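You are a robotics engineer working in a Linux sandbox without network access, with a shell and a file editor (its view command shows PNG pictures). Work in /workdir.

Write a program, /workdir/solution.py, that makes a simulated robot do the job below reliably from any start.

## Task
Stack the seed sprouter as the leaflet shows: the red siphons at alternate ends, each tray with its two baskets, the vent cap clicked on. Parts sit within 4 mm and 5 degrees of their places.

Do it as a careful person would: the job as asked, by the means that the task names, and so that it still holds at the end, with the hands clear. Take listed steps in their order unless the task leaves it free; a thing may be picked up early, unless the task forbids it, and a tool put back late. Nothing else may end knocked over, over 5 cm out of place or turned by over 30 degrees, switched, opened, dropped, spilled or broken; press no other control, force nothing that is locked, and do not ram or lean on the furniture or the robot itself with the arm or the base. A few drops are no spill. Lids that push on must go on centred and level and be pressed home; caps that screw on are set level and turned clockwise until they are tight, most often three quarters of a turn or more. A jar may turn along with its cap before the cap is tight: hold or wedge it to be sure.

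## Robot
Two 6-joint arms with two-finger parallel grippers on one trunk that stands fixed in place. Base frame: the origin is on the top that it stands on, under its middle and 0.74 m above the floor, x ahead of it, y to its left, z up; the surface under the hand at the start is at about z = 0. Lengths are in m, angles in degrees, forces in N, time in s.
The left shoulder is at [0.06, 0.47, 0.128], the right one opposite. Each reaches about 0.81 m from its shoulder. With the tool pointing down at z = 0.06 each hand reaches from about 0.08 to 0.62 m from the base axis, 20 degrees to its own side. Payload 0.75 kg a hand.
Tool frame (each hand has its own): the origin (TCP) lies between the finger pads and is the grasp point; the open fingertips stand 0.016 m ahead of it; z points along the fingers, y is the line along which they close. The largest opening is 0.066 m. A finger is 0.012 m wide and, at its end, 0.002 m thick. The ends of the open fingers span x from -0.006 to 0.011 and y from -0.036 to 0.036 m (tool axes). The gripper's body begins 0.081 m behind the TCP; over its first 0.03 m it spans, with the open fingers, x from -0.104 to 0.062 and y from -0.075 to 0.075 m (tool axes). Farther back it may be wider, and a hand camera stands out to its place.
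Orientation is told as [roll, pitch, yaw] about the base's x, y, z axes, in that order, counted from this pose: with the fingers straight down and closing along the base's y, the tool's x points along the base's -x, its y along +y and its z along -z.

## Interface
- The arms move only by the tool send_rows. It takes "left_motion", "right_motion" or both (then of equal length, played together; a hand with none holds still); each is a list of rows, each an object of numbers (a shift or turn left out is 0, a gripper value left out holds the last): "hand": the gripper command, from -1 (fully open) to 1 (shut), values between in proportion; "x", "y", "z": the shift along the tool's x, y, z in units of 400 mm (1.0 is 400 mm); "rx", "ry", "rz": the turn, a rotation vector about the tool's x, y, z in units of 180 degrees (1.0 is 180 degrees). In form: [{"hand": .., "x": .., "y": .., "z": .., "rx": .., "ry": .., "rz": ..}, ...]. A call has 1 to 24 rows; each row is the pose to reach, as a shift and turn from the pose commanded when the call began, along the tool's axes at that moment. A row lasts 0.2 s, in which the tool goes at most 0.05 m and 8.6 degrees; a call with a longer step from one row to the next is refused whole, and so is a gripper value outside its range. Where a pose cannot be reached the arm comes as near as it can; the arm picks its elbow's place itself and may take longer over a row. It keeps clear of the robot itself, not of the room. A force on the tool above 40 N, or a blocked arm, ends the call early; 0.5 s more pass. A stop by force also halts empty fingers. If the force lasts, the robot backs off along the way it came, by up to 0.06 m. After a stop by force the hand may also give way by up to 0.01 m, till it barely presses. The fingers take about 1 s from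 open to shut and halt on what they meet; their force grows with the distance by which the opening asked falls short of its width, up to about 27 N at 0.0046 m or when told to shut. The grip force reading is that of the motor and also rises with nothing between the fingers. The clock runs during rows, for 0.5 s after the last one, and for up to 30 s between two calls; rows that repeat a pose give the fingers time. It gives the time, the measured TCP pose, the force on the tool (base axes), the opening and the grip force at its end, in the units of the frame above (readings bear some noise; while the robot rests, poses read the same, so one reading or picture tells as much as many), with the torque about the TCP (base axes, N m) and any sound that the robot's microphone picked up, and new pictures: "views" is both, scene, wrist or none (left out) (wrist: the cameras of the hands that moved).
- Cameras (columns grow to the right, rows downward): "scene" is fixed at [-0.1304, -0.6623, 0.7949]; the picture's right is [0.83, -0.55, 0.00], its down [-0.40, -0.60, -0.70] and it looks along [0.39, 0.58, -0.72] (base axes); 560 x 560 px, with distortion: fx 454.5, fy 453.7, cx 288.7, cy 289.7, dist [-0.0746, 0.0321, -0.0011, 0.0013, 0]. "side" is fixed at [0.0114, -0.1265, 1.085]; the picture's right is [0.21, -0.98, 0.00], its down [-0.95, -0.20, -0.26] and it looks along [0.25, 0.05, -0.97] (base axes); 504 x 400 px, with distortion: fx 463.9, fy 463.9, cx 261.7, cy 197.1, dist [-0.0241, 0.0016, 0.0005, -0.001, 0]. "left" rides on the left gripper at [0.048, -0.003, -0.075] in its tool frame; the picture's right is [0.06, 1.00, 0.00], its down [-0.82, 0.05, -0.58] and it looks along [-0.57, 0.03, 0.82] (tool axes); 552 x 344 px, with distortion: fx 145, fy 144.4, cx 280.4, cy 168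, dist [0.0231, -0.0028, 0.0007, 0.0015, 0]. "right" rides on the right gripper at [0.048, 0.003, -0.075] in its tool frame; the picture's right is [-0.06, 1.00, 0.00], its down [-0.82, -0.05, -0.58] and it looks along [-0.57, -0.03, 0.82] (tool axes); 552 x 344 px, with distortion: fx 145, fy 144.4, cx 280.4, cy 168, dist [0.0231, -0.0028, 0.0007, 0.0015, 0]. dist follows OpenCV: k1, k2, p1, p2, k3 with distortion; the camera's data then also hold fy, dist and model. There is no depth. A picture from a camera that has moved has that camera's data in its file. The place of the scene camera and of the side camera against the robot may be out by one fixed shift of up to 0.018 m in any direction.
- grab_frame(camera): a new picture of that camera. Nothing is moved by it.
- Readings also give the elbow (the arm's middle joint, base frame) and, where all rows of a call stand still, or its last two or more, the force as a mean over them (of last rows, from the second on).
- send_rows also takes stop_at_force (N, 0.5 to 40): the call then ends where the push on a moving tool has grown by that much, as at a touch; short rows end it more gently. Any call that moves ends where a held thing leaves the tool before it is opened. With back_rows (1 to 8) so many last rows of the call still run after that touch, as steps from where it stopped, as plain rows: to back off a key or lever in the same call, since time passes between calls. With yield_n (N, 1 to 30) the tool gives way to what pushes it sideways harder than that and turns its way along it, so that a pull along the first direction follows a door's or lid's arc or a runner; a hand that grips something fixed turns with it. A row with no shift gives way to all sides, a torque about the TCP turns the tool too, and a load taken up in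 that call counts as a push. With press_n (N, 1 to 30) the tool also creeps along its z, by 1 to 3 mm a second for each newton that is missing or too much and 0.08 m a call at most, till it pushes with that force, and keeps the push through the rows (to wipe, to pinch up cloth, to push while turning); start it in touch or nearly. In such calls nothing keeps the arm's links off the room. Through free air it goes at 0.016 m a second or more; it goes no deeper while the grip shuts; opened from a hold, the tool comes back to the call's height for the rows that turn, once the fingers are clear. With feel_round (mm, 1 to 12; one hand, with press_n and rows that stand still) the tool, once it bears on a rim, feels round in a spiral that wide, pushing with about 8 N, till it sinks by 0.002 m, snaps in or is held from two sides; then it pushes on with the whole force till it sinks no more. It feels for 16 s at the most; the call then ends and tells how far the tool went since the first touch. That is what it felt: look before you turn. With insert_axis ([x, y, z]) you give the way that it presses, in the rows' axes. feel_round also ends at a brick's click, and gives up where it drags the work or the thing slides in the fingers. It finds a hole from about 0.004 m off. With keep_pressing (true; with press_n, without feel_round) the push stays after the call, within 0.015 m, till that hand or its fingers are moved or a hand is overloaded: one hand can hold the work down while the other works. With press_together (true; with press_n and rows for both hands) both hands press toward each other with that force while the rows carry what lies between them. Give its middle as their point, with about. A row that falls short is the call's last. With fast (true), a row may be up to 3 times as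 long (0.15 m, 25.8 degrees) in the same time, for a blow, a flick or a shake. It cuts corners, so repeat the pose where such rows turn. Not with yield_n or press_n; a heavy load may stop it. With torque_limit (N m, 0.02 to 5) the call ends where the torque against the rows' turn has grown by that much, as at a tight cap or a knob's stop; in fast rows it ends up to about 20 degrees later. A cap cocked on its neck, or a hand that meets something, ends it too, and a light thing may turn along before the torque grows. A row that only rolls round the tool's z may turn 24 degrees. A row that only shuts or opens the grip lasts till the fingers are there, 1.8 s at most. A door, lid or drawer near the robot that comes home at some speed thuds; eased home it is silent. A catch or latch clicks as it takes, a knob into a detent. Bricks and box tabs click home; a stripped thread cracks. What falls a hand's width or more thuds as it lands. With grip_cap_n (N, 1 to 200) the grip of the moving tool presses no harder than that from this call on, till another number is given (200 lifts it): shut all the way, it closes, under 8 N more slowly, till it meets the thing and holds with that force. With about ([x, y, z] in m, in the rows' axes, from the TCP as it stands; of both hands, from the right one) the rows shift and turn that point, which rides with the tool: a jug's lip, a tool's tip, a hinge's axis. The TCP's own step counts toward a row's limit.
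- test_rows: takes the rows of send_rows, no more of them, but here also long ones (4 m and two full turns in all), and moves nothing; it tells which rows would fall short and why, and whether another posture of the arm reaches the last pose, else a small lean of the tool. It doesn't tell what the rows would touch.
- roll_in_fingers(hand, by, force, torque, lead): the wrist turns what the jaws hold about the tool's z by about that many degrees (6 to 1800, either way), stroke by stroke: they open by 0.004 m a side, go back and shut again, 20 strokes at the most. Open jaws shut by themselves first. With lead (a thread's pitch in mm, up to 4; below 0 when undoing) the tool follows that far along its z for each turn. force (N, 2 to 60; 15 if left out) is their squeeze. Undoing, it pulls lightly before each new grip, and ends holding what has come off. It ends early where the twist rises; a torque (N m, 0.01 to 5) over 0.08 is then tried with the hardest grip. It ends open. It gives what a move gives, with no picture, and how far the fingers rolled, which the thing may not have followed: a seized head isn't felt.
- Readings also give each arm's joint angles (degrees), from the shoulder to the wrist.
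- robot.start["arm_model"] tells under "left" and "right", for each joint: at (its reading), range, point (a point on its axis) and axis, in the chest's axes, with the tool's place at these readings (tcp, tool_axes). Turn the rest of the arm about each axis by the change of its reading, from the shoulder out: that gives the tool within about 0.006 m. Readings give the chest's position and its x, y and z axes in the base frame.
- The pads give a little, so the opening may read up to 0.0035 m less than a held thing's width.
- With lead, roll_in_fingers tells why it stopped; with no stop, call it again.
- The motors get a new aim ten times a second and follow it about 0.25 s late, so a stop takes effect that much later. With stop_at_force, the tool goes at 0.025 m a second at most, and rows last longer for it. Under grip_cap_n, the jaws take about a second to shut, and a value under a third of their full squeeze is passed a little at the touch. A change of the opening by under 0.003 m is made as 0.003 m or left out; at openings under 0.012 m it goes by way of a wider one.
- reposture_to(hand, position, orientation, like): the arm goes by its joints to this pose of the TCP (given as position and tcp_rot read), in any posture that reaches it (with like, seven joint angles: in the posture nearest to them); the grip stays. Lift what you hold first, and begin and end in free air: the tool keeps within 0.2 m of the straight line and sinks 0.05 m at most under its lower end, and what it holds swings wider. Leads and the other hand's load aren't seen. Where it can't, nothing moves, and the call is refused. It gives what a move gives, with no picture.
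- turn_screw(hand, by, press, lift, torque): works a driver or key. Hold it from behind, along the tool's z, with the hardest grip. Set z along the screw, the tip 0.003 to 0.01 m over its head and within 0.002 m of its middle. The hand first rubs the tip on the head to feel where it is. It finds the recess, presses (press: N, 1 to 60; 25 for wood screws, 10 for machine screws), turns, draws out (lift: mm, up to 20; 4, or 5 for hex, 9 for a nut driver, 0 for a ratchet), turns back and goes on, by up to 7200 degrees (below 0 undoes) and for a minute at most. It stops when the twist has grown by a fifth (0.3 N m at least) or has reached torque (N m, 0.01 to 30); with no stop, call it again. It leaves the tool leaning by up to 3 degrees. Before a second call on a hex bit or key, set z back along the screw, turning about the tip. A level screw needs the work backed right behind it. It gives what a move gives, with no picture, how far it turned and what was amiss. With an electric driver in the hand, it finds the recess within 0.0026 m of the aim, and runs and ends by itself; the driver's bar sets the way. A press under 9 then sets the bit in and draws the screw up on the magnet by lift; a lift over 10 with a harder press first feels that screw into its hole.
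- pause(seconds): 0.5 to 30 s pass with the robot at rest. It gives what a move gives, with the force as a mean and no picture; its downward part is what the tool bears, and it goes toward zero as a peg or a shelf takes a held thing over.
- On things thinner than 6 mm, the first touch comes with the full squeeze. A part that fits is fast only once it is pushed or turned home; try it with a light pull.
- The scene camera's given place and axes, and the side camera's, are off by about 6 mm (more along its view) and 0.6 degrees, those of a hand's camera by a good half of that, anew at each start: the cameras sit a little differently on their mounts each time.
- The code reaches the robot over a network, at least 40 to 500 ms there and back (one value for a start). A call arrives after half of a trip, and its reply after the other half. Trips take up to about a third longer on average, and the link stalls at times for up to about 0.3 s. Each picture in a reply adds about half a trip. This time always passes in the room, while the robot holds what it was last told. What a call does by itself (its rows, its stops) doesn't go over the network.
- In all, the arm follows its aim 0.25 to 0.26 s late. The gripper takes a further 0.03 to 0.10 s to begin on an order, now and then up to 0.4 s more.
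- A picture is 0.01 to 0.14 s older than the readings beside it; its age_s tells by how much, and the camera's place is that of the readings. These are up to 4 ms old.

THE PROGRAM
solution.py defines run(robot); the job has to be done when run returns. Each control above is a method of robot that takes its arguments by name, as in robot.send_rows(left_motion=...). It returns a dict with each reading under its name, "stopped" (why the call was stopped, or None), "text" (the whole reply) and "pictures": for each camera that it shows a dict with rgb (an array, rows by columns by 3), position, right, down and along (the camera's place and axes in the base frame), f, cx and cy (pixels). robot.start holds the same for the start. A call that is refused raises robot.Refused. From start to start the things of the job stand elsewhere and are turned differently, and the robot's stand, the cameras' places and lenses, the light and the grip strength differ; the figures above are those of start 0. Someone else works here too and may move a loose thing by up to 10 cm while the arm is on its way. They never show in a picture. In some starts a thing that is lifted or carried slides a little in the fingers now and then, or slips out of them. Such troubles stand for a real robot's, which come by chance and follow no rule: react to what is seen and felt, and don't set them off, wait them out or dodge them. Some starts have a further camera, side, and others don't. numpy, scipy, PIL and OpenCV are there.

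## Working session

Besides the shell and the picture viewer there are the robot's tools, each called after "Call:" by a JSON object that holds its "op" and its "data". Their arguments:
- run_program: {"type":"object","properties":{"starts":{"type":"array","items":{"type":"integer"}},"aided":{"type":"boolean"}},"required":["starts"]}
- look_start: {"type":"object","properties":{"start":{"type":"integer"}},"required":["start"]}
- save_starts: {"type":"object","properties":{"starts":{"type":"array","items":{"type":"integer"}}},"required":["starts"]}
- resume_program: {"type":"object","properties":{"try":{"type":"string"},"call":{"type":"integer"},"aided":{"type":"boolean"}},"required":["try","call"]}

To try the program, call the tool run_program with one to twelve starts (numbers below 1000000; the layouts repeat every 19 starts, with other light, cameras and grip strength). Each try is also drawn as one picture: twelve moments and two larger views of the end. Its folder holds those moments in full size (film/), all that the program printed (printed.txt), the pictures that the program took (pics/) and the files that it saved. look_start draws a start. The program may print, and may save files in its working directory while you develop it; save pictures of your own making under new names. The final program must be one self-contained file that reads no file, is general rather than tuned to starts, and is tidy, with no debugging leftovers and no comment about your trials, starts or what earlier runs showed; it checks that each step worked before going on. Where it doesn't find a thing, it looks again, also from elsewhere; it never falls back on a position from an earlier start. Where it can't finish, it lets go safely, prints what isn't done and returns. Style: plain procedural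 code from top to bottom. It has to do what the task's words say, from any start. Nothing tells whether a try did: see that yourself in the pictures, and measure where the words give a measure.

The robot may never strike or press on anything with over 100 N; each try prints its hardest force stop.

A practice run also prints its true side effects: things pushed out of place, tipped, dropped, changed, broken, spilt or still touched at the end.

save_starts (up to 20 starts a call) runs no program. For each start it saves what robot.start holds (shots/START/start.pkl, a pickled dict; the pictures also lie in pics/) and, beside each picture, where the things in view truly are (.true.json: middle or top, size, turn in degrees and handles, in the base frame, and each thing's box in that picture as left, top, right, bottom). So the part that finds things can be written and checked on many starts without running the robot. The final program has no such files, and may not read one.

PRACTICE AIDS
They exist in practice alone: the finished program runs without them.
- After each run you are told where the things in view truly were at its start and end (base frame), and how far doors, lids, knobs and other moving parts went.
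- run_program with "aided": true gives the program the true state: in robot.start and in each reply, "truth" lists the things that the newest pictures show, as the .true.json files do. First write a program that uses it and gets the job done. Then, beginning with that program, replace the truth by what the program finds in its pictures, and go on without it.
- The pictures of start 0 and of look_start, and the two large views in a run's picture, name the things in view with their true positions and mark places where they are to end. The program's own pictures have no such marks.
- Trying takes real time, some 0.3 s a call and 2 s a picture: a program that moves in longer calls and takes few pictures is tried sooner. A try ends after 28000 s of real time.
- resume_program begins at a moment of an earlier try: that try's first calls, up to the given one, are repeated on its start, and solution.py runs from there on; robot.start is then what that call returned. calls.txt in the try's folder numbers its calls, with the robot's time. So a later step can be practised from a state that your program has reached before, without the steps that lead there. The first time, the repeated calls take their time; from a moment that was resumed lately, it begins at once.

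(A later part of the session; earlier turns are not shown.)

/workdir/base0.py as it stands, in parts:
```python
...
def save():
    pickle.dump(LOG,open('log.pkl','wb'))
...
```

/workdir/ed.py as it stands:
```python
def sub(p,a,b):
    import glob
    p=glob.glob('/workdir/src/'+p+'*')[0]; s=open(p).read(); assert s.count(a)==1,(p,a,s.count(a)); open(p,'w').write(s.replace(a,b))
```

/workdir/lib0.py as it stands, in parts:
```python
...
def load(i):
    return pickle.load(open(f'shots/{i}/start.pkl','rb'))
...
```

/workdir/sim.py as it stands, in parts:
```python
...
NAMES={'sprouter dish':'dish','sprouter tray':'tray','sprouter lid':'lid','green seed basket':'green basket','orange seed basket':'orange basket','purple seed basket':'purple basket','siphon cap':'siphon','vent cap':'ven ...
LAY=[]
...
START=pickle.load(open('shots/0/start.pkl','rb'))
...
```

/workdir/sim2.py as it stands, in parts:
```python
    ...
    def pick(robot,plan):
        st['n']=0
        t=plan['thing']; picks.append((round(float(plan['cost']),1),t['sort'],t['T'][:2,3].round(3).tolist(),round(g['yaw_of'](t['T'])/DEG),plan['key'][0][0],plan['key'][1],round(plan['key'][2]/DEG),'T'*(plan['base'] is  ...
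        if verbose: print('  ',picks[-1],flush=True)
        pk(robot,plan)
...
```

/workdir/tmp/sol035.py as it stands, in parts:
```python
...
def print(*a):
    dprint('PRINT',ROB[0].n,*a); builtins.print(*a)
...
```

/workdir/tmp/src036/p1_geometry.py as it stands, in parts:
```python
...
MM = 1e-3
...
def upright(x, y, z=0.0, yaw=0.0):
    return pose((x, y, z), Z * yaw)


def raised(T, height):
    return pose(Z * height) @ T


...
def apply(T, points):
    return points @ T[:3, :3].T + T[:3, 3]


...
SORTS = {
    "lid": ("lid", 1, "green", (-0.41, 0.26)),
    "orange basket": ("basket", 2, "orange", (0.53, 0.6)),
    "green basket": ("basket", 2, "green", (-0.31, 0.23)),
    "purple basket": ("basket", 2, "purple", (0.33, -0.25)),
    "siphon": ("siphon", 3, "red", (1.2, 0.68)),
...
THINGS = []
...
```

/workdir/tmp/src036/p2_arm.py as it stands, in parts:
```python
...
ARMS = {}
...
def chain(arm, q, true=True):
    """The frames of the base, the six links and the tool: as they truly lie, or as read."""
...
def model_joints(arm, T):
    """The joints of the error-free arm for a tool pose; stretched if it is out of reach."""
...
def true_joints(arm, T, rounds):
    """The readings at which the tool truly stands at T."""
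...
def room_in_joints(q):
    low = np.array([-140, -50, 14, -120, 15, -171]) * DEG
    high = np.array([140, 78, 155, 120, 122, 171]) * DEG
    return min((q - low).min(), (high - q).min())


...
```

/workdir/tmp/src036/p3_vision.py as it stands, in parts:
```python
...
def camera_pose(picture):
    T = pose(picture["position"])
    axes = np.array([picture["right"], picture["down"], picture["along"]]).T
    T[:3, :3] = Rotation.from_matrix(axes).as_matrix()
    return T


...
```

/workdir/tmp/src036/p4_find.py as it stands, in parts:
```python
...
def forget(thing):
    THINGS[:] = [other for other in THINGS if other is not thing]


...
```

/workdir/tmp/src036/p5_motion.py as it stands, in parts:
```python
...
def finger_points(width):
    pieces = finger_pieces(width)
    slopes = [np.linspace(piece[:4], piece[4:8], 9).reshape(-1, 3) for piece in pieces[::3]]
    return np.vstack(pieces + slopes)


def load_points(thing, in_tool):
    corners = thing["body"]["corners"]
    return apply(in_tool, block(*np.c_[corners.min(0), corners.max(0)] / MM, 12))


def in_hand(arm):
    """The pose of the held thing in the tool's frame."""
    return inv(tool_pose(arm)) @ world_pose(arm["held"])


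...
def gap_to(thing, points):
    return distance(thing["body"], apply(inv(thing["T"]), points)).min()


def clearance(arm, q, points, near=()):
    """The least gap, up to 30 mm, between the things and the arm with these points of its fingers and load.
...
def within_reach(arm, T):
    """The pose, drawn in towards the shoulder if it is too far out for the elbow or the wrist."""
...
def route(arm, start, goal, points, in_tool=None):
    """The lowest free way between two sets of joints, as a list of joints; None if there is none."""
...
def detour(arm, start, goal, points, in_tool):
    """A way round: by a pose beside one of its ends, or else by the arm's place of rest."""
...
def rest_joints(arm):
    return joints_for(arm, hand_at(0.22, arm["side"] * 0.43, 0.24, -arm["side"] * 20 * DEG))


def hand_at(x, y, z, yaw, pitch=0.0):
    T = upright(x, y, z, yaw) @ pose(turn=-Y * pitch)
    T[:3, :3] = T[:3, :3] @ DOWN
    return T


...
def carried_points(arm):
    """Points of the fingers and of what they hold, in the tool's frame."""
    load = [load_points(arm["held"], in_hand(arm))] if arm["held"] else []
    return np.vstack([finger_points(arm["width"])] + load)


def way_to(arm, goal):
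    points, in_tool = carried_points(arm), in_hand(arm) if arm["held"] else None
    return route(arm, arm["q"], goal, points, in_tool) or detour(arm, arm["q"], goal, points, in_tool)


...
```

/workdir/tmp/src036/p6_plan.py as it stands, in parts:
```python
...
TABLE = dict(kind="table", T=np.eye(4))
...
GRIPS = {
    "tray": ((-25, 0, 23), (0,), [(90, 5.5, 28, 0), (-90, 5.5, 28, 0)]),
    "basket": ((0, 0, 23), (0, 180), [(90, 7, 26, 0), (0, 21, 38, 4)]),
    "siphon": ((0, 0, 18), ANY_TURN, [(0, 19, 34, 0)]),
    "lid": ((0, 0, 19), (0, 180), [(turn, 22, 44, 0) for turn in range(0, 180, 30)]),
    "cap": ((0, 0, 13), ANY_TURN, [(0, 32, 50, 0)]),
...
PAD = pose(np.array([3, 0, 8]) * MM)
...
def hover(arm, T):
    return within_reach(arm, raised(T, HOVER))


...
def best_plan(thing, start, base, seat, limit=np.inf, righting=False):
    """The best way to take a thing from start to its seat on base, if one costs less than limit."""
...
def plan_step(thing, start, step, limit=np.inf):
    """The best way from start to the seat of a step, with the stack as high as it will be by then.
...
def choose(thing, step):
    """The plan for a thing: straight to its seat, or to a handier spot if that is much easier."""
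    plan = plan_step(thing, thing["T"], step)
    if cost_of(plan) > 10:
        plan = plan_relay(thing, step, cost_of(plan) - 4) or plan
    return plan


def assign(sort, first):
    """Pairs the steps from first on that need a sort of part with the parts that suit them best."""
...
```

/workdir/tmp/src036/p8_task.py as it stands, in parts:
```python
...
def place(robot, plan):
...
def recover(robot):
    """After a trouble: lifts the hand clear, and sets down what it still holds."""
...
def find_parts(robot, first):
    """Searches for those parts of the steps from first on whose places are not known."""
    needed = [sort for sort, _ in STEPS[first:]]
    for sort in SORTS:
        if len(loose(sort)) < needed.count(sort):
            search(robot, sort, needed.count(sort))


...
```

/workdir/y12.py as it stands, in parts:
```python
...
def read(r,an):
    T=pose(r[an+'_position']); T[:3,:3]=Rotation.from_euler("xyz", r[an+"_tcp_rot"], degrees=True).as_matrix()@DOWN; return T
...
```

```bash
cd /workdir; export OMP_NUM_THREADS=1; pkill -f sim2.py; cat > late.py <<'EOF'
# offline: the stack is built up to a step; one part stands near it
import sys,pickle,glob,time,numpy as np,os
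from sim import LAY,NAMES,START
SRC=os.environ.get('SRC','src')
src=''.join(open(f).read() for f in sorted(glob.glob(SRC+'/p*.py')))
DEG=np.pi/180
def world(seed,step,dish=(0.264,-0.009,-90),err=0.7):
    g={'__name__':'s'}; exec(compile(src,'sol','exec'),g)
    for name in('left','right'): g['ARMS'][name]=g['make_arm'](START,name)
    rng=np.random.default_rng(seed+10**6); C=g['FILTER']['cov']; x=rng.multivariate_normal(np.zeros(len(C)),C)*err
    for node in g['FILTER']['nodes']: node['T']=g['pose'](*x[node['at']].reshape(2,3))
    def add(sort,T,placed=False):
        t=g['new_thing'](g['SORTS'][sort][0],T,sort); g['add_node'](t,T,g['spread'](1,1,1,1)); t.update(fit=None,placed=placed); g['THINGS'].append(t); return t
    add('dish',g['upright'](dish[0],dish[1],0,dish[2]*DEG),True)
    for sort,seat in g['STEPS'][:step]:
        if sort in g['TIERS']: add(sort,g['tiers']()[-1]['T']@seat,True)
    g['THINGS'].extend([g['new_thing']('foot',np.eye(4)),g['new_thing']('pole',np.eye(4))]+[g['new_thing']('turret',g['upright'](*a['shoulder'][:2])) for a in g['ARMS'].values()])
    for a in g['ARMS'].values(): a.update(q=g['rest_joints'](a),synced=True,resting=True,width=0.066)
    g['add']=add
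    return g
EOF
cat > t1.py <<'EOF'
from late import *
for seed in (23,42,61):
    g=world(seed,11); s=g['add']('siphon',g['upright'](0.099,-0.001,0,0)); globals().update({k:v for k,v in g.items() if not k.startswith('__')})
    s['tried']=[('left',0,9)]*3
    p=plan_step(s,s['T'],11); arm=p['arm']; print(p['key'],p['cost']); forget(s); arm['width']=p['opening']
    for lift in (0.022,0.04,0.06,0.082,0.1,0.12,0.14,0.16,0.2):
        T=within_reach(arm,raised(s['T']@p['grip'],lift)); arm['q']=true_joints(arm,T,2); t0=time.time()
        w=way_to(arm,rest_joints(arm))
        print('  ',lift,T[:3,3].round(3),'gap %.1f'%(1e3*clearance(arm,arm['q'],carried_points(arm))),'room %.1f'%(room_in_joints(arm['q'])/DEG),w and len(w),'%.1fs'%(time.time()-t0))
EOF
cat > t2.py <<'EOF'
from late import *
sort,step=sys.argv[1],int(sys.argv[2]); g=world(1,step,(float(sys.argv[3]),0,-90)); globals().update({k:v for k,v in g.items() if not k.startswith('__')})
s=add(sort,np.eye(4))
for x in np.arange(0.39,0.05,-0.015):
    row=''
    for y in np.arange(0,-0.16,-0.02):
        s['T']=upright(x,y,0,0); pts=apply(s['T'],load_points(s,np.eye(4))); pts[:,2]=0.003
        if any(gap_to(o,pts)<0.008 for o in THINGS if o is not s): row+='    .'; continue
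        p=best_plan(s,s['T'],TABLE,s['T']); row+='%5.0f'%(p['cost']/2) if p else '    X'
    print('%.3f'%x,row,flush=True)
EOF
(timeout 250 python t2.py siphon 11 0.25 > tmp/map1.txt 2>&1 &) ; timeout 200 python t1.py; sleep 30; cat tmp/map1.txt; python - <<'EOF'
from sim import LAY
print([[tuple(r[1:]) for r in L if 'dish' in r[0]][0] for L in LAY])
print([[tuple(r[1:3]) for r in L if 'vent' in r[0]][0] for L in LAY])
EOF
```

```text
('right', 0, np.float64(0.2792526803190927)) 4.3472354884277635
   0.022 [ 0.098 -0.001  0.049] gap 20.6 room 30.9 39 0.3s
   0.04 [ 0.098 -0.001  0.067] gap 24.8 room 32.1 38 0.3s
   0.06 [ 0.098 -0.001  0.087] gap 25.3 room 33.2 35 0.3s
   0.082 [ 0.098 -0.001  0.109] gap 26.1 room 31.8 34 0.2s
   0.1 [ 0.098 -0.001  0.127] gap 27.5 room 28.8 33 0.2s
   0.12 [ 0.098 -0.001  0.147] gap 29.7 room 25.3 31 0.2s
   0.14 [ 0.098 -0.001  0.167] gap 30.0 room 21.7 30 0.1s
   0.16 [ 0.098 -0.001  0.187] gap 30.0 room 17.8 27 0.1s
   0.2 [ 0.098 -0.001  0.227] gap 30.0 room 9.0 26 0.1s
('right', 0, np.float64(0.2792526803190927)) 4.329327321216367
   0.022 [ 0.098 -0.001  0.049] gap 20.6 room 32.9 39 0.4s
   0.04 [ 0.098 -0.001  0.067] gap 24.9 room 34.1 37 0.3s
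   0.06 [ 0.098 -0.001  0.087] gap 25.3 room 35.3 36 0.2s
   0.082 [ 0.098 -0.001  0.109] gap 26.2 room 34.0 33 0.2s
   0.1 [ 0.098 -0.001  0.127] gap 27.5 room 31.1 32 0.2s
   0.12 [ 0.098 -0.001  0.147] gap 29.8 room 27.6 31 0.2s
   0.14 [ 0.098 -0.001  0.167] gap 30.0 room 24.0 30 0.1s
   0.16 [ 0.098 -0.001  0.187] gap 30.0 room 20.2 26 0.1s
   0.2 [ 0.098 -0.001  0.227] gap 30.0 room 11.7 26 0.1s
('right', 0, np.float64(0.2792526803190927)) 4.459503398165327
   0.022 [ 0.098 -0.001  0.049] gap 20.6 room 30.5 38 0.5s
   0.04 [ 0.098 -0.001  0.067] gap 24.9 room 31.6 37 0.4s
   0.06 [ 0.098 -0.001  0.087] gap 25.3 room 32.7 35 0.2s
   0.082 [ 0.098 -0.001  0.109] gap 26.2 room 29.2 33 0.2s
   0.1 [ 0.098 -0.001  0.127] gap 27.5 room 26.2 32 0.2s
   0.12 [ 0.098 -0.001  0.147] gap 29.8 room 22.7 30 0.2s
   0.14 [ 0.098 -0.001  0.167] gap 30.0 room 19.0 29 0.1s
   0.16 [ 0.098 -0.001  0.187] gap 30.0 room 15.1 26 0.1s
   0.2 [ 0.098 -0.001  0.227] gap 30.0 room 6.1 25 0.1s
0.390     0    0    0    0    0    0    0    0
0.375     1    0    0    0    0    0    0    0
0.360     1    1    1    0    0    0    0    0
0.345     1    1    1    1    1    1    0    0
0.330     5    4    4    3    3    2    1    0
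0.315     .    .    .    .    .    .    2    1
0.300     .    .    .    .    .    .    3    1
0.285     .    .    .    .    .    .    4    1
0.270     .    .    .    .    .    .    4    1
0.255     .    .    .    .    .    .    4    1
0.240     .    .    .    .    .    .    5    1
0.225     .    .    .    .    .    .    5    1
0.210     .    .    .    .    .    .    5    1
0.195     .    .    .    .    .    .    5    1
0.180     .    .    .    .    .    .    2    0
[(0.23, -0.02, -90.0), (0.287, 0.059, -86.0), (0.316, -0.013, -88.0), (0.332, -0.026, -95.0), (0.264, -0.009, -85.0), (0.328, -0.026, -88.0), (0.362, -0.04, -79.0), (0.346, -0.022, -102.0), (0.341, -0.022, -89.0), (0.332, -0.027, -94.0), (0.272, 0.035, -85.0), (0.265, -0.028, -82.0), (0.336, -0.013, -88.0), (0.312, 0.024, -88.0), (0.272, -0.082, -93.0), (0.311, -0.027, -96.0), (0.31, 0.023, -90.0), (0.282, 0.023, -85.0), (0.324, -0.019, -93.0)]
[(0.093, -0.136), (0.206, -0.101), (0.192, -0.057), (0.209, -0.058), (0.123, -0.088), (0.231, -0.113), (0.098, -0.061), (0.213, -0.011), (0.254, -0.18), (0.153, -0.057), (0.145, -0.055), (0.084, -0.111), (0.141, -0.093), (0.177, -0.075), (0.073, -0.225), (0.157, -0.078), (0.165, -0.058), (0.098, -0.032), (0.126, -0.056)]
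```

```bash
cd /workdir; export OMP_NUM_THREADS=1; cat > t1.py <<'EOF'
from late import *
import json
c=json.load(open('runs/036_start137/pics/434_right.json'))
for seed,err in ((23,0),(42,0.3),(61,0.7)):
    g=world(seed,11,(0.264,-0.009,-85),err); globals().update({k:v for k,v in g.items() if not k.startswith('__')})
    add('vent cap',upright(0.123,-0.088,0,0)); add('lid',upright(0.288,-0.378,0,118*DEG))
    arm=ARMS['right']; arm['width']=0.034
    T0=camera_pose(c)@inv(arm['mount']); q=model_joints(arm,T0); T0=chain(arm,q)[-1]; print((q/DEG).round(),T0[:3,2].round(2))
    for lift in (0,0.02,0.04,0.06,0.08,0.1,0.12,0.14,0.16,0.2):
        T=within_reach(arm,raised(T0,lift)); arm['q']=true_joints(arm,T,2); t0=time.time()
        w=way_to(arm,rest_joints(arm))
        print('  ',lift,T[:3,3].round(3),'gap %.1f'%(1e3*clearance(arm,arm['q'],carried_points(arm))),'room %.1f'%(room_in_joints(arm['q'])/DEG),(arm['q']/DEG).round(),w and len(w),'%.1fs'%(time.time()-t0))
EOF
timeout 200 python t1.py; cat tmp/map1.txt | tail -n 9
```

```text
[ 80.  36.  80.  17.  58. -79.] [-0.21  0.17 -0.96]
   0 [0.095 0.007 0.051] gap 15.5 room 41.7 [ 80.  36.  80.  17.  58. -79.] 29 1.4s
   0.02 [0.095 0.007 0.071] gap 19.7 room 43.3 [ 80.  35.  78.  16.  61. -78.] 33 0.3s
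   0.04 [0.095 0.007 0.091] gap 20.2 room 44.7 [ 80.  33.  76.  16.  64. -77.] 31 0.5s
   0.06 [0.095 0.007 0.111] gap 21.4 room 45.9 [ 80.  32.  74.  15.  67. -76.] 33 0.2s
   0.08 [0.095 0.007 0.131] gap 24.7 room 46.9 [ 80.  31.  72.  15.  70. -75.] 32 0.2s
   0.1 [0.095 0.007 0.151] gap 27.3 room 47.7 [ 80.  30.  69.  15.  74. -74.] 31 0.1s
   0.12 [0.095 0.007 0.171] gap 30.0 room 44.9 [ 80.  30.  66.  14.  77. -73.] 29 0.1s
   0.14 [0.095 0.007 0.191] gap 30.0 room 41.3 [ 80.  30.  63.  14.  81. -72.] 26 0.1s
   0.16 [0.095 0.007 0.211] gap 30.0 room 37.6 [ 80.  29.  59.  14.  84. -71.] 26 0.1s
   0.2 [0.095 0.007 0.251] gap 30.0 room 29.7 [ 80.  30.  50.  14.  92. -69.] 26 0.1s
[ 80.  36.  80.  17.  58. -79.] [-0.21  0.15 -0.97]
   0 [0.098 0.006 0.051] gap 18.1 room 41.7 [ 80.  36.  80.  17.  58. -79.] 29 1.6s
   0.02 [0.098 0.006 0.071] gap 21.7 room 43.3 [ 80.  35.  78.  16.  61. -78.] 34 0.5s
   0.04 [0.098 0.006 0.091] gap 22.1 room 44.7 [ 80.  33.  76.  16.  64. -77.] 34 0.2s
   0.06 [0.098 0.006 0.111] gap 23.6 room 45.9 [ 80.  32.  74.  15.  67. -76.] 33 0.2s
   0.08 [0.098 0.006 0.131] gap 26.2 room 46.9 [ 80.  31.  72.  15.  70. -75.] 32 0.1s
   0.1 [0.098 0.006 0.151] gap 29.9 room 47.7 [ 80.  30.  69.  15.  74. -74.] 31 0.1s
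   0.12 [0.098 0.006 0.171] gap 30.0 room 44.9 [ 80.  30.  66.  14.  77. -73.] 29 0.1s
   0.14 [0.098 0.006 0.191] gap 30.0 room 41.3 [ 80.  30.  63.  14.  81. -72.] 26 0.1s
   0.16 [0.098 0.006 0.211] gap 30.0 room 37.6 [ 80.  30.  59.  14.  84. -71.] 26 0.1s
   0.2 [0.098 0.006 0.251] gap 30.0 room 29.7 [ 80.  30.  50.  14.  92. -69.] 26 0.1s
[ 80.  36.  80.  17.  58. -79.] [-0.21  0.2  -0.96]
   0 [0.09  0.007 0.053] gap 10.7 room 41.7 [ 80.  36.  80.  17.  58. -79.] 36 0.9s
   0.02 [0.09  0.007 0.073] gap 15.1 room 43.3 [ 80.  35.  78.  16.  61. -78.] 33 0.5s
   0.04 [0.09  0.007 0.093] gap 15.7 room 44.6 [ 80.  33.  76.  15.  64. -77.] 31 0.5s
   0.06 [0.09  0.007 0.113] gap 17.1 room 45.8 [ 80.  32.  74.  15.  67. -76.] 33 0.1s
   0.08 [0.09  0.007 0.133] gap 20.2 room 46.8 [ 80.  31.  72.  15.  70. -75.] 31 0.1s
   0.1 [0.09  0.007 0.153] gap 27.1 room 47.5 [ 80.  31.  69.  14.  74. -74.] 30 0.2s
   0.12 [0.09  0.007 0.173] gap 30.0 room 44.9 [ 80.  30.  66.  14.  77. -73.] 29 0.1s
   0.14 [0.09  0.007 0.193] gap 30.0 room 41.3 [ 80.  30.  62.  14.  81. -72.] 26 0.1s
   0.16 [0.09  0.007 0.213] gap 30.0 room 37.6 [ 80.  30.  59.  14.  84. -71.] 26 0.1s
   0.2 [0.09  0.007 0.253] gap 30.0 room 29.8 [ 80.  31.  49.  14.  92. -69.] 26 0.1s
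0.255     .    .    .    .    .    .    4    1
0.240     .    .    .    .    .    .    5    1
0.225     .    .    .    .    .    .    5    1
0.210     .    .    .    .    .    .    5    1
0.195     .    .    .    .    .    .    5    1
0.180     .    .    .    .    .    .    2    0
0.165     X    X    5    3    2    2    1    0
0.150     X   14    5    1    1    1    0    0
0.135     3    3    2    2    0    0    0    0
```

```bash
cd /workdir; export OMP_NUM_THREADS=1; cat tmp/map1.txt | tail -n 9; cat > t3.py <<'EOF'
from late import *
for sort,step,dx,x,y in (('siphon',11,0.25,0.165,0),('siphon',11,0.25,0.15,0),('siphon',11,0.23,0.102,-0.005),('vent cap',13,0.25,0.15,0),('vent cap',13,0.25,0.16,-0.02),('vent cap',13,0.32,0.23,-0.0)):
    g=world(1,step,(dx,0,-90)); globals().update({k:v for k,v in g.items() if not k.startswith('__')})
    s=add(sort,upright(x,y,0,0)); point,turns,[(_,_,opening,_)]=GRIPS[s['kind']]; res=[]
    for pitch in range(-64,65,8):
        for turn in range(0,360,15):
            for arm in ARMS.values():
                T=s['T']@upright(0,0,0,turn*DEG)@hand_at(*np.array(point)*MM,0,pitch*DEG)@inv(PAD); gaps=[];rooms=[]
                for lift in (0,0.022,0.06):
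                    q=true_joints(arm,hover(arm,T) if lift==0.06 else raised(T,lift),1); rooms.append(room_in_joints(q)/DEG)
                    if rooms[-1]<2: break
                    gaps.append(clearance(arm,q,finger_points(opening*MM),[s])*1e3)
                else: res.append((round(min(gaps),1),np.round(gaps,1).tolist(),arm['name'],pitch,turn,round(min(rooms))))
    print(sort,dx,x,y,*sorted(res,reverse=True)[:4],sep='\n   ')
EOF
timeout 200 python t3.py
```

```text
0.180     .    .    .    .    .    .    2    0
0.165     X    X    5    3    2    2    1    0
0.150     X   14    5    1    1    1    0    0
0.135     3    3    2    2    0    0    0    0
0.120     1    2    1    1    1    0    0    0
0.105     3    2    1    1    0    0    0    0
0.090     4    2    1    1    0    0    0    0
0.075     .    3    2    1    1    0    0    0
0.060     .    .    .    2    1    0    0    0
siphon
   0.25
   0.165
   0
   (np.float64(1.2), [1.2, 1.7, 10.7], 'left', -24, 150, 29)
   (np.float64(1.0), [1.0, 1.5, 11.0], 'right', -24, 210, 29)
   (np.float64(0.7), [0.7, 1.1, 11.0], 'left', -24, 210, 28)
   (np.float64(0.6), [0.6, 1.1, 11.0], 'right', -24, 150, 28)
siphon
   0.25
   0.15
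   0
   (np.float64(2.1), [2.1, 2.6, 4.6], 'left', -48, 120, 5)
   (np.float64(2.0), [2.0, 2.5, 5.9], 'left', 48, 300, 4)
   (np.float64(1.7), [1.7, 1.7, 1.7], 'left', -32, 120, 6)
   (np.float64(1.5), [1.5, 2.0, 2.2], 'right', -32, 240, 6)
siphon
   0.23
   0.102
   -0.005
   (np.float64(6.2), [6.2, 6.2, 8.7], 'right', 8, 210, 35)
   (np.float64(5.9), [5.9, 5.9, 8.5], 'left', 8, 210, 38)
   (np.float64(3.0), [3.0, 6.2, 8.4], 'left', 8, 150, 34)
   (np.float64(2.7), [2.7, 6.2, 8.7], 'right', 8, 150, 39)
vent cap
   0.25
   0.15
   0
   (np.float64(1.9), [1.9, 2.4, 4.1], 'left', 48, 300, 4)
   (np.float64(1.7), [1.7, 1.7, 1.7], 'left', -32, 120, 5)
   (np.float64(1.6), [1.6, 2.5, 4.5], 'left', -48, 120, 5)
   (np.float64(1.3), [1.3, 1.8, 6.2], 'right', 40, 300, 5)
vent cap
   0.25
   0.16
   -0.02
   (np.float64(4.6), [4.7, 4.8, 4.6], 'right', -16, 210, 31)
   (np.float64(4.5), [4.6, 4.6, 4.5], 'left', -16, 210, 27)
   (np.float64(4.5), [4.5, 8.5, 8.5], 'right', 48, 60, 2)
   (np.float64(1.3), [1.3, 10.3, 12.1], 'right', -48, 240, 2)
vent cap
   0.32
   0.23
   -0.0
   (np.float64(23.4), [23.4, 27.1, 30.0], 'right', 40, 0, 32)
   (np.float64(23.2), [23.2, 26.8, 30.0], 'left', 40, 0, 32)
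   (np.float64(16.7), [16.7, 21.0, 28.9], 'right', 40, 345, 26)
   (np.float64(16.7), [16.7, 21.0, 28.9], 'right', 40, 15, 33)
```

```bash
cd /workdir; export OMP_NUM_THREADS=1; cat > e1.py <<'EOF'
from ed import sub
sub('p5','''def route(arm, start, goal, points, in_tool=None):
    """The lowest free way between two sets of joints, as a list of joints; None if there is none."""
''','''def route(arm, start, goal, points, in_tool, widening=(0.2, 0.2, 0.2)):
    """The lowest free way between two sets of joints, as a list of joints; None if there is none.

    It may be as tight as its ends are, but has to widen with the distance from them in x, y and z.
    """
''')
sub('p5','''[gap - 3 * MM + 0.2 * norm(T[:3, 3] - place) for place, gap in ends]''','''[gap - 3 * MM + norm((T[:3, 3] - place) * widening) for place, gap in ends]''')
sub('p5','''def way_to(arm, goal):
    points, in_tool = carried_points(arm), in_hand(arm) if arm["held"] else None
    return route(arm, arm["q"], goal, points, in_tool) or detour(arm, arm["q"], goal, points, in_tool)
''','''def way_to(arm, goal):
    """A roomy way to the joints goal; or else one that goes straight up or down a narrow gap."""
    task = (arm, arm["q"], goal, carried_points(arm), in_hand(arm) if arm["held"] else None)
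    return route(*task) or detour(*task) or route(*task, widening=(0.2, 0.2, 0))
''')
sub('p8','''    for sort in SORTS:
        for step, thing in assign(sort, 0):
            plan = choose(thing, step)
            if plan and plan["base"] is TABLE:
                try:
                    recover(robot)
                    pick(robot, plan)
                    place(robot, plan)
                except (Trouble, robot.Refused) as trouble:
                    print(f"{trouble}; going on")
''','''    for sort in SORTS:
        for attempt in range(3):
            try:
                recover(robot)
                if attempt:
                    find_parts(robot, 0)
                for step, thing in assign(sort, 0):
                    plan = choose(thing, step)
                    if plan and plan["base"] is TABLE:
                        pick(robot, plan)
                        place(robot, plan)
                break
            except (Trouble, robot.Refused) as trouble:
                print(f"{trouble}; trying again")
''')
EOF
PYTHONPATH=. python e1.py; grep -n "route(" src/*.py; (timeout 300 python sim2.py 0 1 v > tmp/s2a.txt 2>&1 &) ; timeout 300 python sim2.py 137 1 v | tail -n 9; sleep 5; cat tmp/s2a.txt; grep -n -B8 -A6 pause runs/036_start139/calls.txt | head -n 40; ls runs/036_start139/pics | grep png | head -n 34 | tr '\n' ' '
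```

```text
src/p5_motion.py:81:def route(arm, start, goal, points, in_tool, widening=(0.2, 0.2, 0.2)):
src/p5_motion.py:114:            there = route(arm, start, via, points, in_tool)
src/p5_motion.py:115:            onward = there and route(arm, via, goal, points, in_tool)
src/p5_motion.py:154:    return route(*task) or detour(*task) or route(*task, widening=(0.2, 0.2, 0))
   (0.2, 'purple basket', [0.42, -0.293], -10, 'r', 90, 0, '')
   (3.6, 'siphon', [0.099, -0.001], -11, 'r', 0, 16, '')
   MOVE ('siphon', 6, 2, [0.099, -0.001], [0.176, -0.047], 0)
    moved; trying again
   (5.7, 'siphon', [0.176, -0.047], 0, 'l', 0, -24, '')
   (0.3, 'lid', [0.288, -0.378], 118, 'r', 120, -8, '')
   (0.4, 'vent cap', [0.123, -0.088], -56, 'r', 0, -8, '')
    The sprouter is stacked.
23 OK   92s picks 15 moves 1 worst 7.0 [] 
   (0.9, 'siphon', [0.126, 0.028], 156, 'r', 0, 0, 'T')
   MOVE ('siphon', 1, 2, [0.126, 0.028], [0.102, -0.005], 153)
    moved; trying again
   (2.1, 'siphon', [0.102, -0.005], 153, 'r', 0, 16, 'T')
   (0.0, 'tray', [0.293, 0.247], -90, 'l', 90, 0, '')
   (3.0, 'green basket', [0.446, 0.252], 113, 'l', 90, 0, '')
   (0.0, 'green basket', [0.44, 0.113], -90, 'l', 90, 0, '')
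   (2.4, 'siphon', [0.126, -0.032], 75, 'r', 0, 0, '')
   (0.6, 'tray', [0.07, -0.303], 175, 'r', -90, -8, '')
   (3.0, 'orange basket', [0.393, -0.085], -122, 'r', 90, 0, '')
   (0.4, 'orange basket', [0.373, 0.011], -99, 'l', 90, 0, '')
48-48 146.5 s send_rows
49-49 148.7 s send_rows
50-50 150.2 s send_rows
51-51 151.4 s send_rows
52-52 153.9 s send_rows
53-53 155.0 s send_rows
54-54 161.6 s send_rows
55-55 166.1 s send_rows
56:56 186.1 s pause
57-57 187.6 s send_rows
58-58 188.8 s reposture_to
59-59 192.0 s send_rows
60-60 193.1 s send_rows
61-61 196.6 s send_rows
62-62 202.6 s send_rows
000_left.png 000_right.png 000_scene.png 000_side.png 005_left.png 007_left.png 010_left.png 012_left.png 015_left.png 018_left.png 021_left.png 023_left.png 026_left.png 030_right.png 033_right.png 035_right.png 038_right.png 040_right.png 043_right.png 046_right.png 048_right.png 051_right.png 056_left.png 062_right.png 064_right.png 068_right.png 070_right.png 079_right.png 084_left.png 088_left.png 090_left.png 097_left.png 099_left.png 102_left.png 
```

```bash
cd /workdir; export OMP_NUM_THREADS=1; sed -n 40,72p runs/036_start139/calls.txt | tr '\n' ';'; python -c "
from PIL import Image
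ims=[Image.open(f'runs/036_start139/pics/{n}.png') for n in ('064_right','068_right','070_right','079_right')]
W,H=ims[0].size
o=Image.new('RGB',(2*W,2*H))
for i,im in enumerate(ims): o.paste(im,((i%2)*W,(i//2)*H))
o.save('tmp/l139.png')"; for n in 064 068 070 079; do cat runs/036_start139/pics/${n}_right.json | tr -d ' \n' | cut -c1-150; echo; done; (timeout 900 python sim2.py 1 8 > tmp/s2b.txt 2>&1 &)
```

```text
40 85.1 s send_rows;41 118.6 s send_rows;42 119.8 s send_rows;43 131.2 s send_rows;44 135.7 s send_rows;45 141.6 s send_rows;46 142.9 s send_rows;47 145.4 s send_rows;48 146.5 s send_rows;49 148.7 s send_rows;50 150.2 s send_rows;51 151.4 s send_rows;52 153.9 s send_rows;53 155.0 s send_rows;54 161.6 s send_rows;55 166.1 s send_rows;56 186.1 s pause;57 187.6 s send_rows;58 188.8 s reposture_to;59 192.0 s send_rows;60 193.1 s send_rows;61 196.6 s send_rows;62 202.6 s send_rows;63 205.4 s send_rows;64 206.6 s send_rows;65 210.1 s send_rows;66 215.8 s send_rows;67 216.9 s send_rows;68 219.3 s send_rows;69 220.4 s send_rows;70 222.5 s send_rows;71 224.1 s send_rows;72 225.7 s send_rows;{"position":[0.491,-0.0477,0.1375],"right":[0.9908,-0.1232,-0.0562],"down":[-0.0869,-0.8967,0.4339],"along":[-0.1039,-0.425,-0.8992],"f":145.0,"cx":28

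{"position":[0.49,-0.0492,0.1161],"right":[0.9894,-0.1352,-0.0525],"down":[-0.0995,-0.8962,0.4324],"along":[-0.1055,-0.4226,-0.9001],"f":145.0,"cx":28

{"position":[0.4897,-0.0487,0.1748],"right":[0.9895,-0.1328,-0.0577],"down":[-0.095,-0.8957,0.4345],"along":[-0.1094,-0.4245,-0.8988],"f":145.0,"cx":2

{"position":[0.135,-0.379,0.1877],"right":[-0.6417,0.7641,0.0668],"down":[0.5614,0.4085,0.7197],"along":[0.5225,0.4993,-0.691],"f":145.0,"cx":280.4,"c
```

View /workdir/tmp/l139.png

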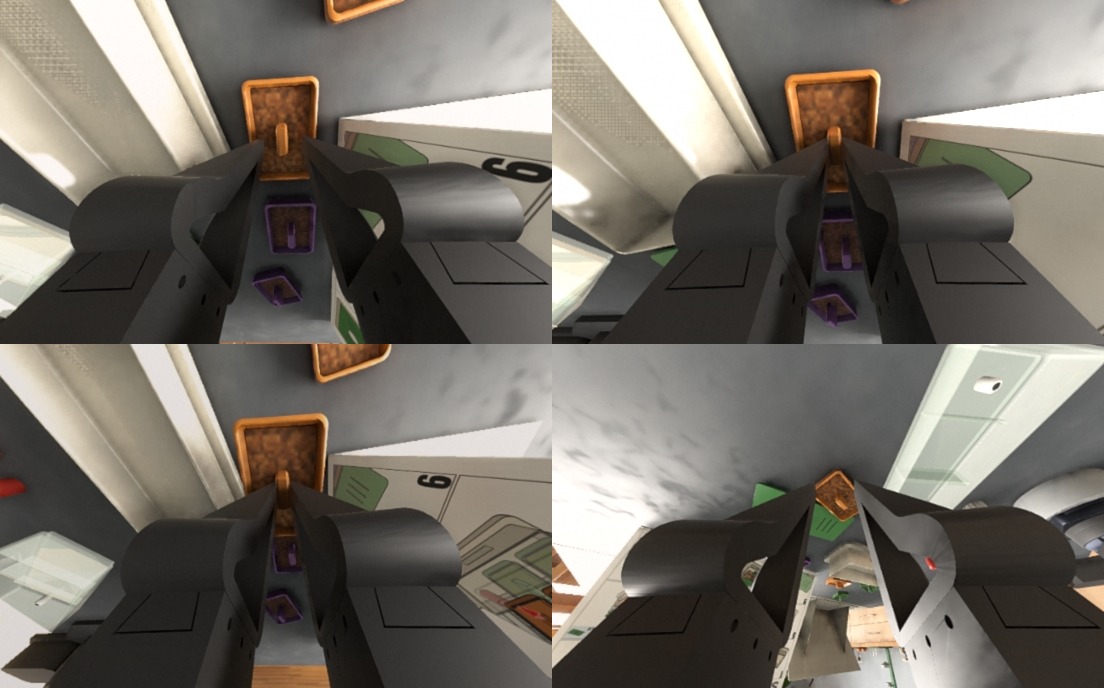

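```bash
cd /workdir; export OMP_NUM_THREADS=1; timeout 570 python sim2.py 8 19 > tmp/s2c.txt 2>&1; cat tmp/s2a.txt | tail -n 3; cat tmp/s2b.txt tmp/s2c.txt
```

```text
   (0.3, 'vent cap', [0.093, -0.136], 72, 'r', 0, 8, '')
    The sprouter is stacked.
0 OK   107s picks 17 moves 2 worst 4.6 [] 
1 OK   117s picks 24 moves 10 worst 10.6 [] 
2 OK   73s picks 19 moves 5 worst 5.9 [] 
3 OK   69s picks 19 moves 5 worst 7.0 [] 
4 OK   56s picks 17 moves 3 worst 8.1 [] 
5 OK   58s picks 18 moves 4 worst 16.2 [] 
6 OK   57s picks 20 moves 5 worst 11.1 [] 
7 FAIL 122s picks 13 moves 5 worst 10.3 ['Not stacked: tray, purple basket, purple basket, siphon, lid, vent cap', 'no tray is to be seen; trying again'] ([('tray', 6, 1, [0.376, 0.218], [0.458, 0.267], -90)], [0.346, -0.022])
8 OK   67s picks 16 moves 2 worst 11.0 [] 
9 OK   71s picks 19 moves 5 worst 11.4 [] 
10 OK   63s picks 18 moves 4 worst 8.1 [] 
11 OK   63s picks 20 moves 6 worst 8.2 [] 
12 OK   69s picks 21 moves 7 worst 18.9 [] 
13 OK   64s picks 19 moves 4 worst 8.1 [] 
14 OK   76s picks 18 moves 4 worst 5.1 [] 
15 OK   65s picks 19 moves 5 worst 6.9 [] 
```

```bash
cd /workdir; export OMP_NUM_THREADS=1; (timeout 560 python sim2.py 16 25 > tmp/s2d.txt 2>&1 &); sed -i 's/^            p=g\[.apply.\](t\[.T.\],t\[.body.\]\[.middle.\]); c=g\[.apply.\](g\[.inv.\](cam),p)$/&\n            if verbose: print("      view",arm["name"],cam[:3,3].round(3),(c\/c[2]).round(2),norm(c).round(3),flush=True)/' sim2.py; timeout 130 python sim2.py 7 8 v | head -n 60; python -c "
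from sim import LAY
print(LAY[7])"
```

```text
   (0.3, 'tray', [0.174, 0.173], 180, 'l', 90, 8, '')
   MOVE ('tray', 1, 1, [0.174, 0.173], [0.219, 0.228], -172)
      view left [0.195 0.229 0.159] [ 0.23 -0.9   1.  ] 0.143
    moved; trying again
   (0.3, 'tray', [0.219, 0.228], -172, 'l', 90, 8, '')
   (7.1, 'green basket', [0.599, 0.18], 171, 'l', 0, 16, '')
   (1.1, 'green basket', [0.507, 0.186], 15, 'l', 90, 16, '')
   MOVE ('green basket', 3, 1, [0.507, 0.186], [0.502, 0.233], 5)
      view left [0.486 0.249 0.15 ] [ 0.12 -0.92  1.  ] 0.137
    moved; trying again
   (1.1, 'green basket', [0.502, 0.233], 5, 'l', 90, 16, '')
   (1.3, 'siphon', [0.166, -0.085], -144, 'r', 0, 0, '')
   MOVE ('siphon', 4, 1, [0.166, -0.085], [0.219, -0.13], -168)
      view right [ 0.205 -0.062  0.16 ] [ 0.49 -0.46  1.  ] 0.159
    moved; trying again
   (1.3, 'siphon', [0.219, -0.13], -168, 'r', 0, 0, '')
   (0.1, 'tray', [0.178, -0.27], 65, 'r', -90, 0, '')
   (10.3, 'orange basket', [0.522, 0.064], -39, 'l', 0, 24, '')
   (2.8, 'orange basket', [0.469, -0.068], 2, 'r', 90, -16, '')
   (1.3, 'siphon', [0.202, 0.077], -18, 'l', 0, 0, '')
   MOVE ('siphon', 5, 1, [0.202, 0.077], [0.274, 0.051], -15)
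      view left [0.164 0.053 0.161] [-0.34 -0.03  1.  ] 0.18
    moved; trying again
      view left [0.15  0.21  0.183] [0.21 0.05 1.  ] 0.26
      view right [ 0.162 -0.06   0.183] [-0.35 -0.12  1.  ] 0.228
      view left [0.061 0.098 0.183] [-0.07  0.1   1.  ] 0.273
      view right [ 0.301 -0.026  0.243] [-0.16 -0.54  1.  ] 0.239
   (5.4, 'siphon', [0.274, 0.051], -15, 'r', 0, 24, '')
   (1.7, 'tray', [0.376, 0.218], -81, 'l', 90, 16, '')
   MOVE ('tray', 6, 1, [0.376, 0.218], [0.458, 0.267], -90)
      view left [0.308 0.229 0.15 ] [ 0.04 -0.03  1.  ] 0.204
    moved; trying again
      view left [0.262 0.304 0.183] [0.35 0.01 1.  ] 0.259
      view right [0.275 0.008 0.243] [-0.11  0.13  1.  ] 0.389
      view left [0.245 0.162 0.183] [0.03 0.14 1.  ] 0.289
      view right [ 0.37  -0.031  0.243] [-0.78 -0.08  1.  ] 0.384
      view left [0.322 0.279 0.183] [ 0.32 -0.19  1.  ] 0.215
      view left [0.18  0.31  0.183] [0.68 0.1  1.  ] 0.327
      view left [0.299 0.422 0.183] [-0.54 -0.01  1.  ] 0.277
      view left [0.134 0.441 0.243] [-0.2   0.19  1.  ] 0.432
      view left [0.348 0.108 0.243] [ 1.58 -1.6   1.  ] 0.297
      view left [0.481 0.259 0.183] [ 0.   -1.44  1.  ] 0.168
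      view left [0.208 0.128 0.183] [ 2.75 -1.19  1.  ] 0.33
      view left [0.075 0.34  0.183] [ 1.65 -0.07  1.  ] 0.423
      view left [0.468 0.414 0.183] [-1.28 -1.08  1.  ] 0.222
      view left [0.473 0.112 0.183] [ 3.33 -5.51  1.  ] 0.227
      view left [0.168 0.525 0.303] [ 1.43 -0.52  1.  ] 0.482
      view left [0.084 0.142 0.183] [ 6.74 -2.87  1.  ] 0.427
      view right [ 0.321 -0.279  0.183] [0.94 0.37 1.  ] 0.587
      view right [ 0.179 -0.31   0.183] [0.3  0.53 1.  ] 0.662
      view right [ 0.48  -0.259  0.183] [ 1.95 -0.    1.  ] 0.552
      view right [ 0.075 -0.341  0.183] [-0.42  0.56  1.  ] 0.737
      view right [ 0.299 -0.422  0.183] [2.23 0.13 1.  ] 0.726
      view right [ 0.133 -0.441  0.243] [1.14 0.32 1.  ] 0.811
      view right [ 0.468 -0.414  0.183] [ 4.65 -0.7   1.  ] 0.701
      view right [ 0.168 -0.526  0.303] [-1.02  0.31  1.  ] 0.891
    no tray is to be seen; trying again
      view left [0.262 0.304 0.183] [0.35 0.01 1.  ] 0.259
      view right [0.275 0.008 0.243] [-0.11  0.13  1.  ] 0.389
      view left [0.245 0.162 0.183] [0.03 0.14 1.  ] 0.289
[('green seed basket', 0.507, 0.186, 15.0), ('green seed basket', 0.599, 0.18, 171.0), ('orange seed basket', 0.522, 0.064, -39.0), ('orange seed basket', 0.469, -0.068, 2.0), ('purple seed basket', 0.494, -0.185, 85.0), ('purple seed basket', 0.494, -0.309, 25.0), ('siphon cap', 0.202, 0.077, -18.0), ('siphon cap', 0.166, -0.085, -144.0), ('siphon cap', 0.114, -0.099, -137.0), ('sprouter dish', 0.346, -0.022, -102.0), ('sprouter leaflet', 0.654, -0.29, -90.0), ('sprouter lid', 0.358, -0.262, -73.0), ('sprouter tray', 0.376, 0.218, -81.0), ('sprouter tray', 0.174, 0.173, 180.0), ('sprouter tray', 0.178, -0.27, 65.0), ('vent cap', 0.213, -0.011, -43.0)]Traceback (most recent call last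):
  File "/workdir/sim2.py", line 84, in <module>
    for seed in range(int(sys.argv[1]),int(sys.argv[2])): trial(seed,len(sys.argv)>3)
                                                          ~~~~~^^^^^^^^^^^^^^^^^^^^^^
  File "/workdir/sim2.py", line 76, in trial
    g['run'](R)
    ~~~~~~~~^^^
  File "sol", line 1914, in run
  File "sol", line 1845, in stack_up
  File "sol", line 1826, in do_step
  File "sol", line 1802, in find_parts
  File "sol", line 1524, in search
  File "/workdir/sim2.py", line 34, in discover
    if verbose: print("      view",arm["name"],cam[:3,3].round(3),(c/c[2]).round(2),norm(c).round(3),flush=True)
                ~~~~~^^^^^^^^^^^^^^^^^^^^^^^^^^^^^^^^^^^^^^^^^^^^^^^^^^^^^^^^^^^^^^^^^^^^^^^^^^^^^^^^^^^^^^^^^^^
BrokenPipeError: [Errno 32] Broken pipe
Exception ignored on flushing sys.stdout:
BrokenPipeError: [Errno 32] Broken pipe
```

```bash
cd /workdir; sed -n 1,125p src/p3*.py; cat tmp/s2d.txt; grep -l "not where" runs/*/printed.txt | wc -l; grep -h "to be seen" runs/*/printed.txt | sort | uniq -c
```

```text
# ---------------------------------------------------------------- pictures

SEEN = 0.6
FAINTEST = 2.0


def camera_pose(picture):
    T = pose(picture["position"])
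    axes = np.array([picture["right"], picture["down"], picture["along"]]).T
    T[:3, :3] = Rotation.from_matrix(axes).as_matrix()
    return T


def pixels(view, points):
    """Projects points given in the camera's frame."""
    lens = view["lens"]
    depth = np.maximum(points[..., 2], 1e-4)
    x, y = np.clip(points[..., 0] / depth, -3, 3), np.clip(points[..., 1] / depth, -3, 3)
    k1, k2, p1, p2, k3 = lens["dist"]
    r2 = np.minimum(x * x + y * y, 7)
    gain = 1 + r2 * (k1 + r2 * (k2 + r2 * k3))
    u = lens["f"] * (x * gain + 2 * p1 * x * y + p2 * (r2 + 2 * x * x)) + lens["cx"]
    v = lens["fy"] * (y * gain + p1 * (r2 + 2 * y * y) + 2 * p2 * x * y) + lens["cy"]
    return np.stack([u, v], -1).astype(np.float32)


def sample(image, uv, border=cv2.BORDER_REPLICATE):
    if len(uv) == 0:
        return np.zeros(uv.shape[:-1] + image.shape[2:], np.float32)
    if uv.ndim == 2:
        return sample(image, uv[None], border)[0]
    return cv2.remap(image, uv.astype(np.float32), None, cv2.INTER_LINEAR, borderMode=border)


def camera_frames(view):
    """The frames at which the nodes of the arm's errors act; the last one is the camera."""
    arm = view["arm"]
    frames = chain(arm, view["q"])
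    mount = frames[7] @ arm["mount"] @ arm["errors"][7]["T"]
    return frames[:7] + [mount, mount @ arm["errors"][8]["T"]]


def make_view(arm, picture):
    """Prepares a picture: its colours are balanced so that the mat is grey."""
    view = dict(arm=arm, lens=picture, width=arm["width"], q=arm["q"])
    open_view(view)
    rgb = cv2.GaussianBlur(picture["rgb"].astype(np.float32), (0, 0), 0.6)
    ground = np.mgrid[-0.1:0.7:0.01, -0.55:0.55:0.01, 0:1].reshape(3, -1).T
    uv = pixels(view, apply(inv(camera_frames(view)[-1]), ground))
    seen = sample(rgb, uv[sample(view["free"], uv, cv2.BORDER_CONSTANT) > 0.99])
    if arm["held"] is None and len(seen) > 100:
        arm["mat"] = np.median(seen[seen.sum(1) <= np.percentile(seen.sum(1), 60)], axis=0) + 1
    mat = arm["mat"]
    view["rgb"] = rgb * (mat.mean() / mat)
    view["mat"] = mat.mean()
    view["channels"] = {name: view["rgb"] @ np.float32(mix) for name, mix in CHANNELS.items()}
    light = view["channels"]["pale"] + np.float32(view["mat"])
    for name, channel in view["channels"].items():
        channel *= 80 / view["mat"] if name in COLOURLESS else 160 / light
    return view


def open_view(view):
    """Gives the view an error of its own in the filter, and masks the fingers."""
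    arm = view["arm"]
    reset_node(arm["errors"][8], np.eye(4), spread(0.3, 0.3, 0.12, 0.12))
    to_camera = inv(arm["mount"] @ arm["errors"][7]["T"])
    free = np.zeros(view["lens"]["rgb"].shape[:2], np.float32)
    free[2:-2, 2:-2] = 1
    for piece in finger_pieces(view["width"]):
        points = apply(to_camera, piece)
        points = np.vstack([points + d * MM for d in (X, -X, Y, -Y)])
        cv2.fillConvexPoly(free, cv2.convexHull(pixels(view, points).astype(np.int32)), 0)
    view["free"] = cv2.erode(free, np.ones((3, 3)))


def world_pose(thing):
    """A held thing's pose is kept in the frame of its hand's camera."""
    arm = thing["hand"]
    if arm is None:
        return thing["T"]
    return tool_pose(arm) @ arm["mount"] @ arm["errors"][7]["T"] @ thing["T"]


def predict(view, thing):
    """The thing's pose in the camera's frame, and how the filter's nodes move it."""
    jacobian = np.zeros((6, len(FILTER["cov"])))
    if "at" in thing:
        jacobian[:, thing["at"]] = np.eye(6)
    if thing["hand"] is view["arm"]:
        return thing["T"], jacobian
    frames = camera_frames(view)
    to_thing = inv(world_pose(thing))
    for node, frame in zip(view["arm"]["errors"], frames):
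        jacobian[:, node["at"]] = -adjoint(to_thing @ frame)
    return inv(to_thing @ frames[-1]), jacobian


def neighbours(view, thing):
    """The other things near the line of sight, with their poses in the camera's frame."""
    to_camera = inv(camera_frames(view)[-1])
    poses = [(other, other["T"] if other["hand"] is view["arm"] else to_camera @ world_pose(other))
             for other in THINGS if other is not thing and other is not thing["inside"]]
    middle = apply(predict(view, thing)[0], thing["body"]["middle"])
    near = []
    for other, T in poses:
        centre = apply(T, other["body"]["middle"])
        apart = np.arccos(np.clip(centre @ middle / norm(centre) / norm(middle), -1, 1))
        if apart < 0.1 + 1.3 * (other["radius"] / norm(centre) + thing["radius"] / norm(middle)):
            near.append((other, T))
    return near


def visible_outline(view, thing, T, others):
    """The free part of a thing's outline: pixels, outward normals, and their motion per twist."""
    step = 2 * max(norm(T[:3, 3]), 0.08) / view["lens"]["f"]
    step = min(step, thing["radius"] / 6)
    points, tangent, normal = silhouette(thing["shape"], inv(T)[:3, 3], step)
    total = len(points)
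    uv = pixels(view, apply(T, points))
    keep = (sample(view["free"], uv, cv2.BORDER_CONSTANT) > 0.99) & (apply(T, points)[:, 2] > 0.02)
    for other, U in others:
        confusing = other["channel"] and thing["channel"] in ("pale", other["channel"])
        for out in (0, 1.2 * step):
            probe = apply(inv(U) @ T, points + normal * out)
16 OK   96s picks 21 moves 7 worst 24.1 [] 
61
```

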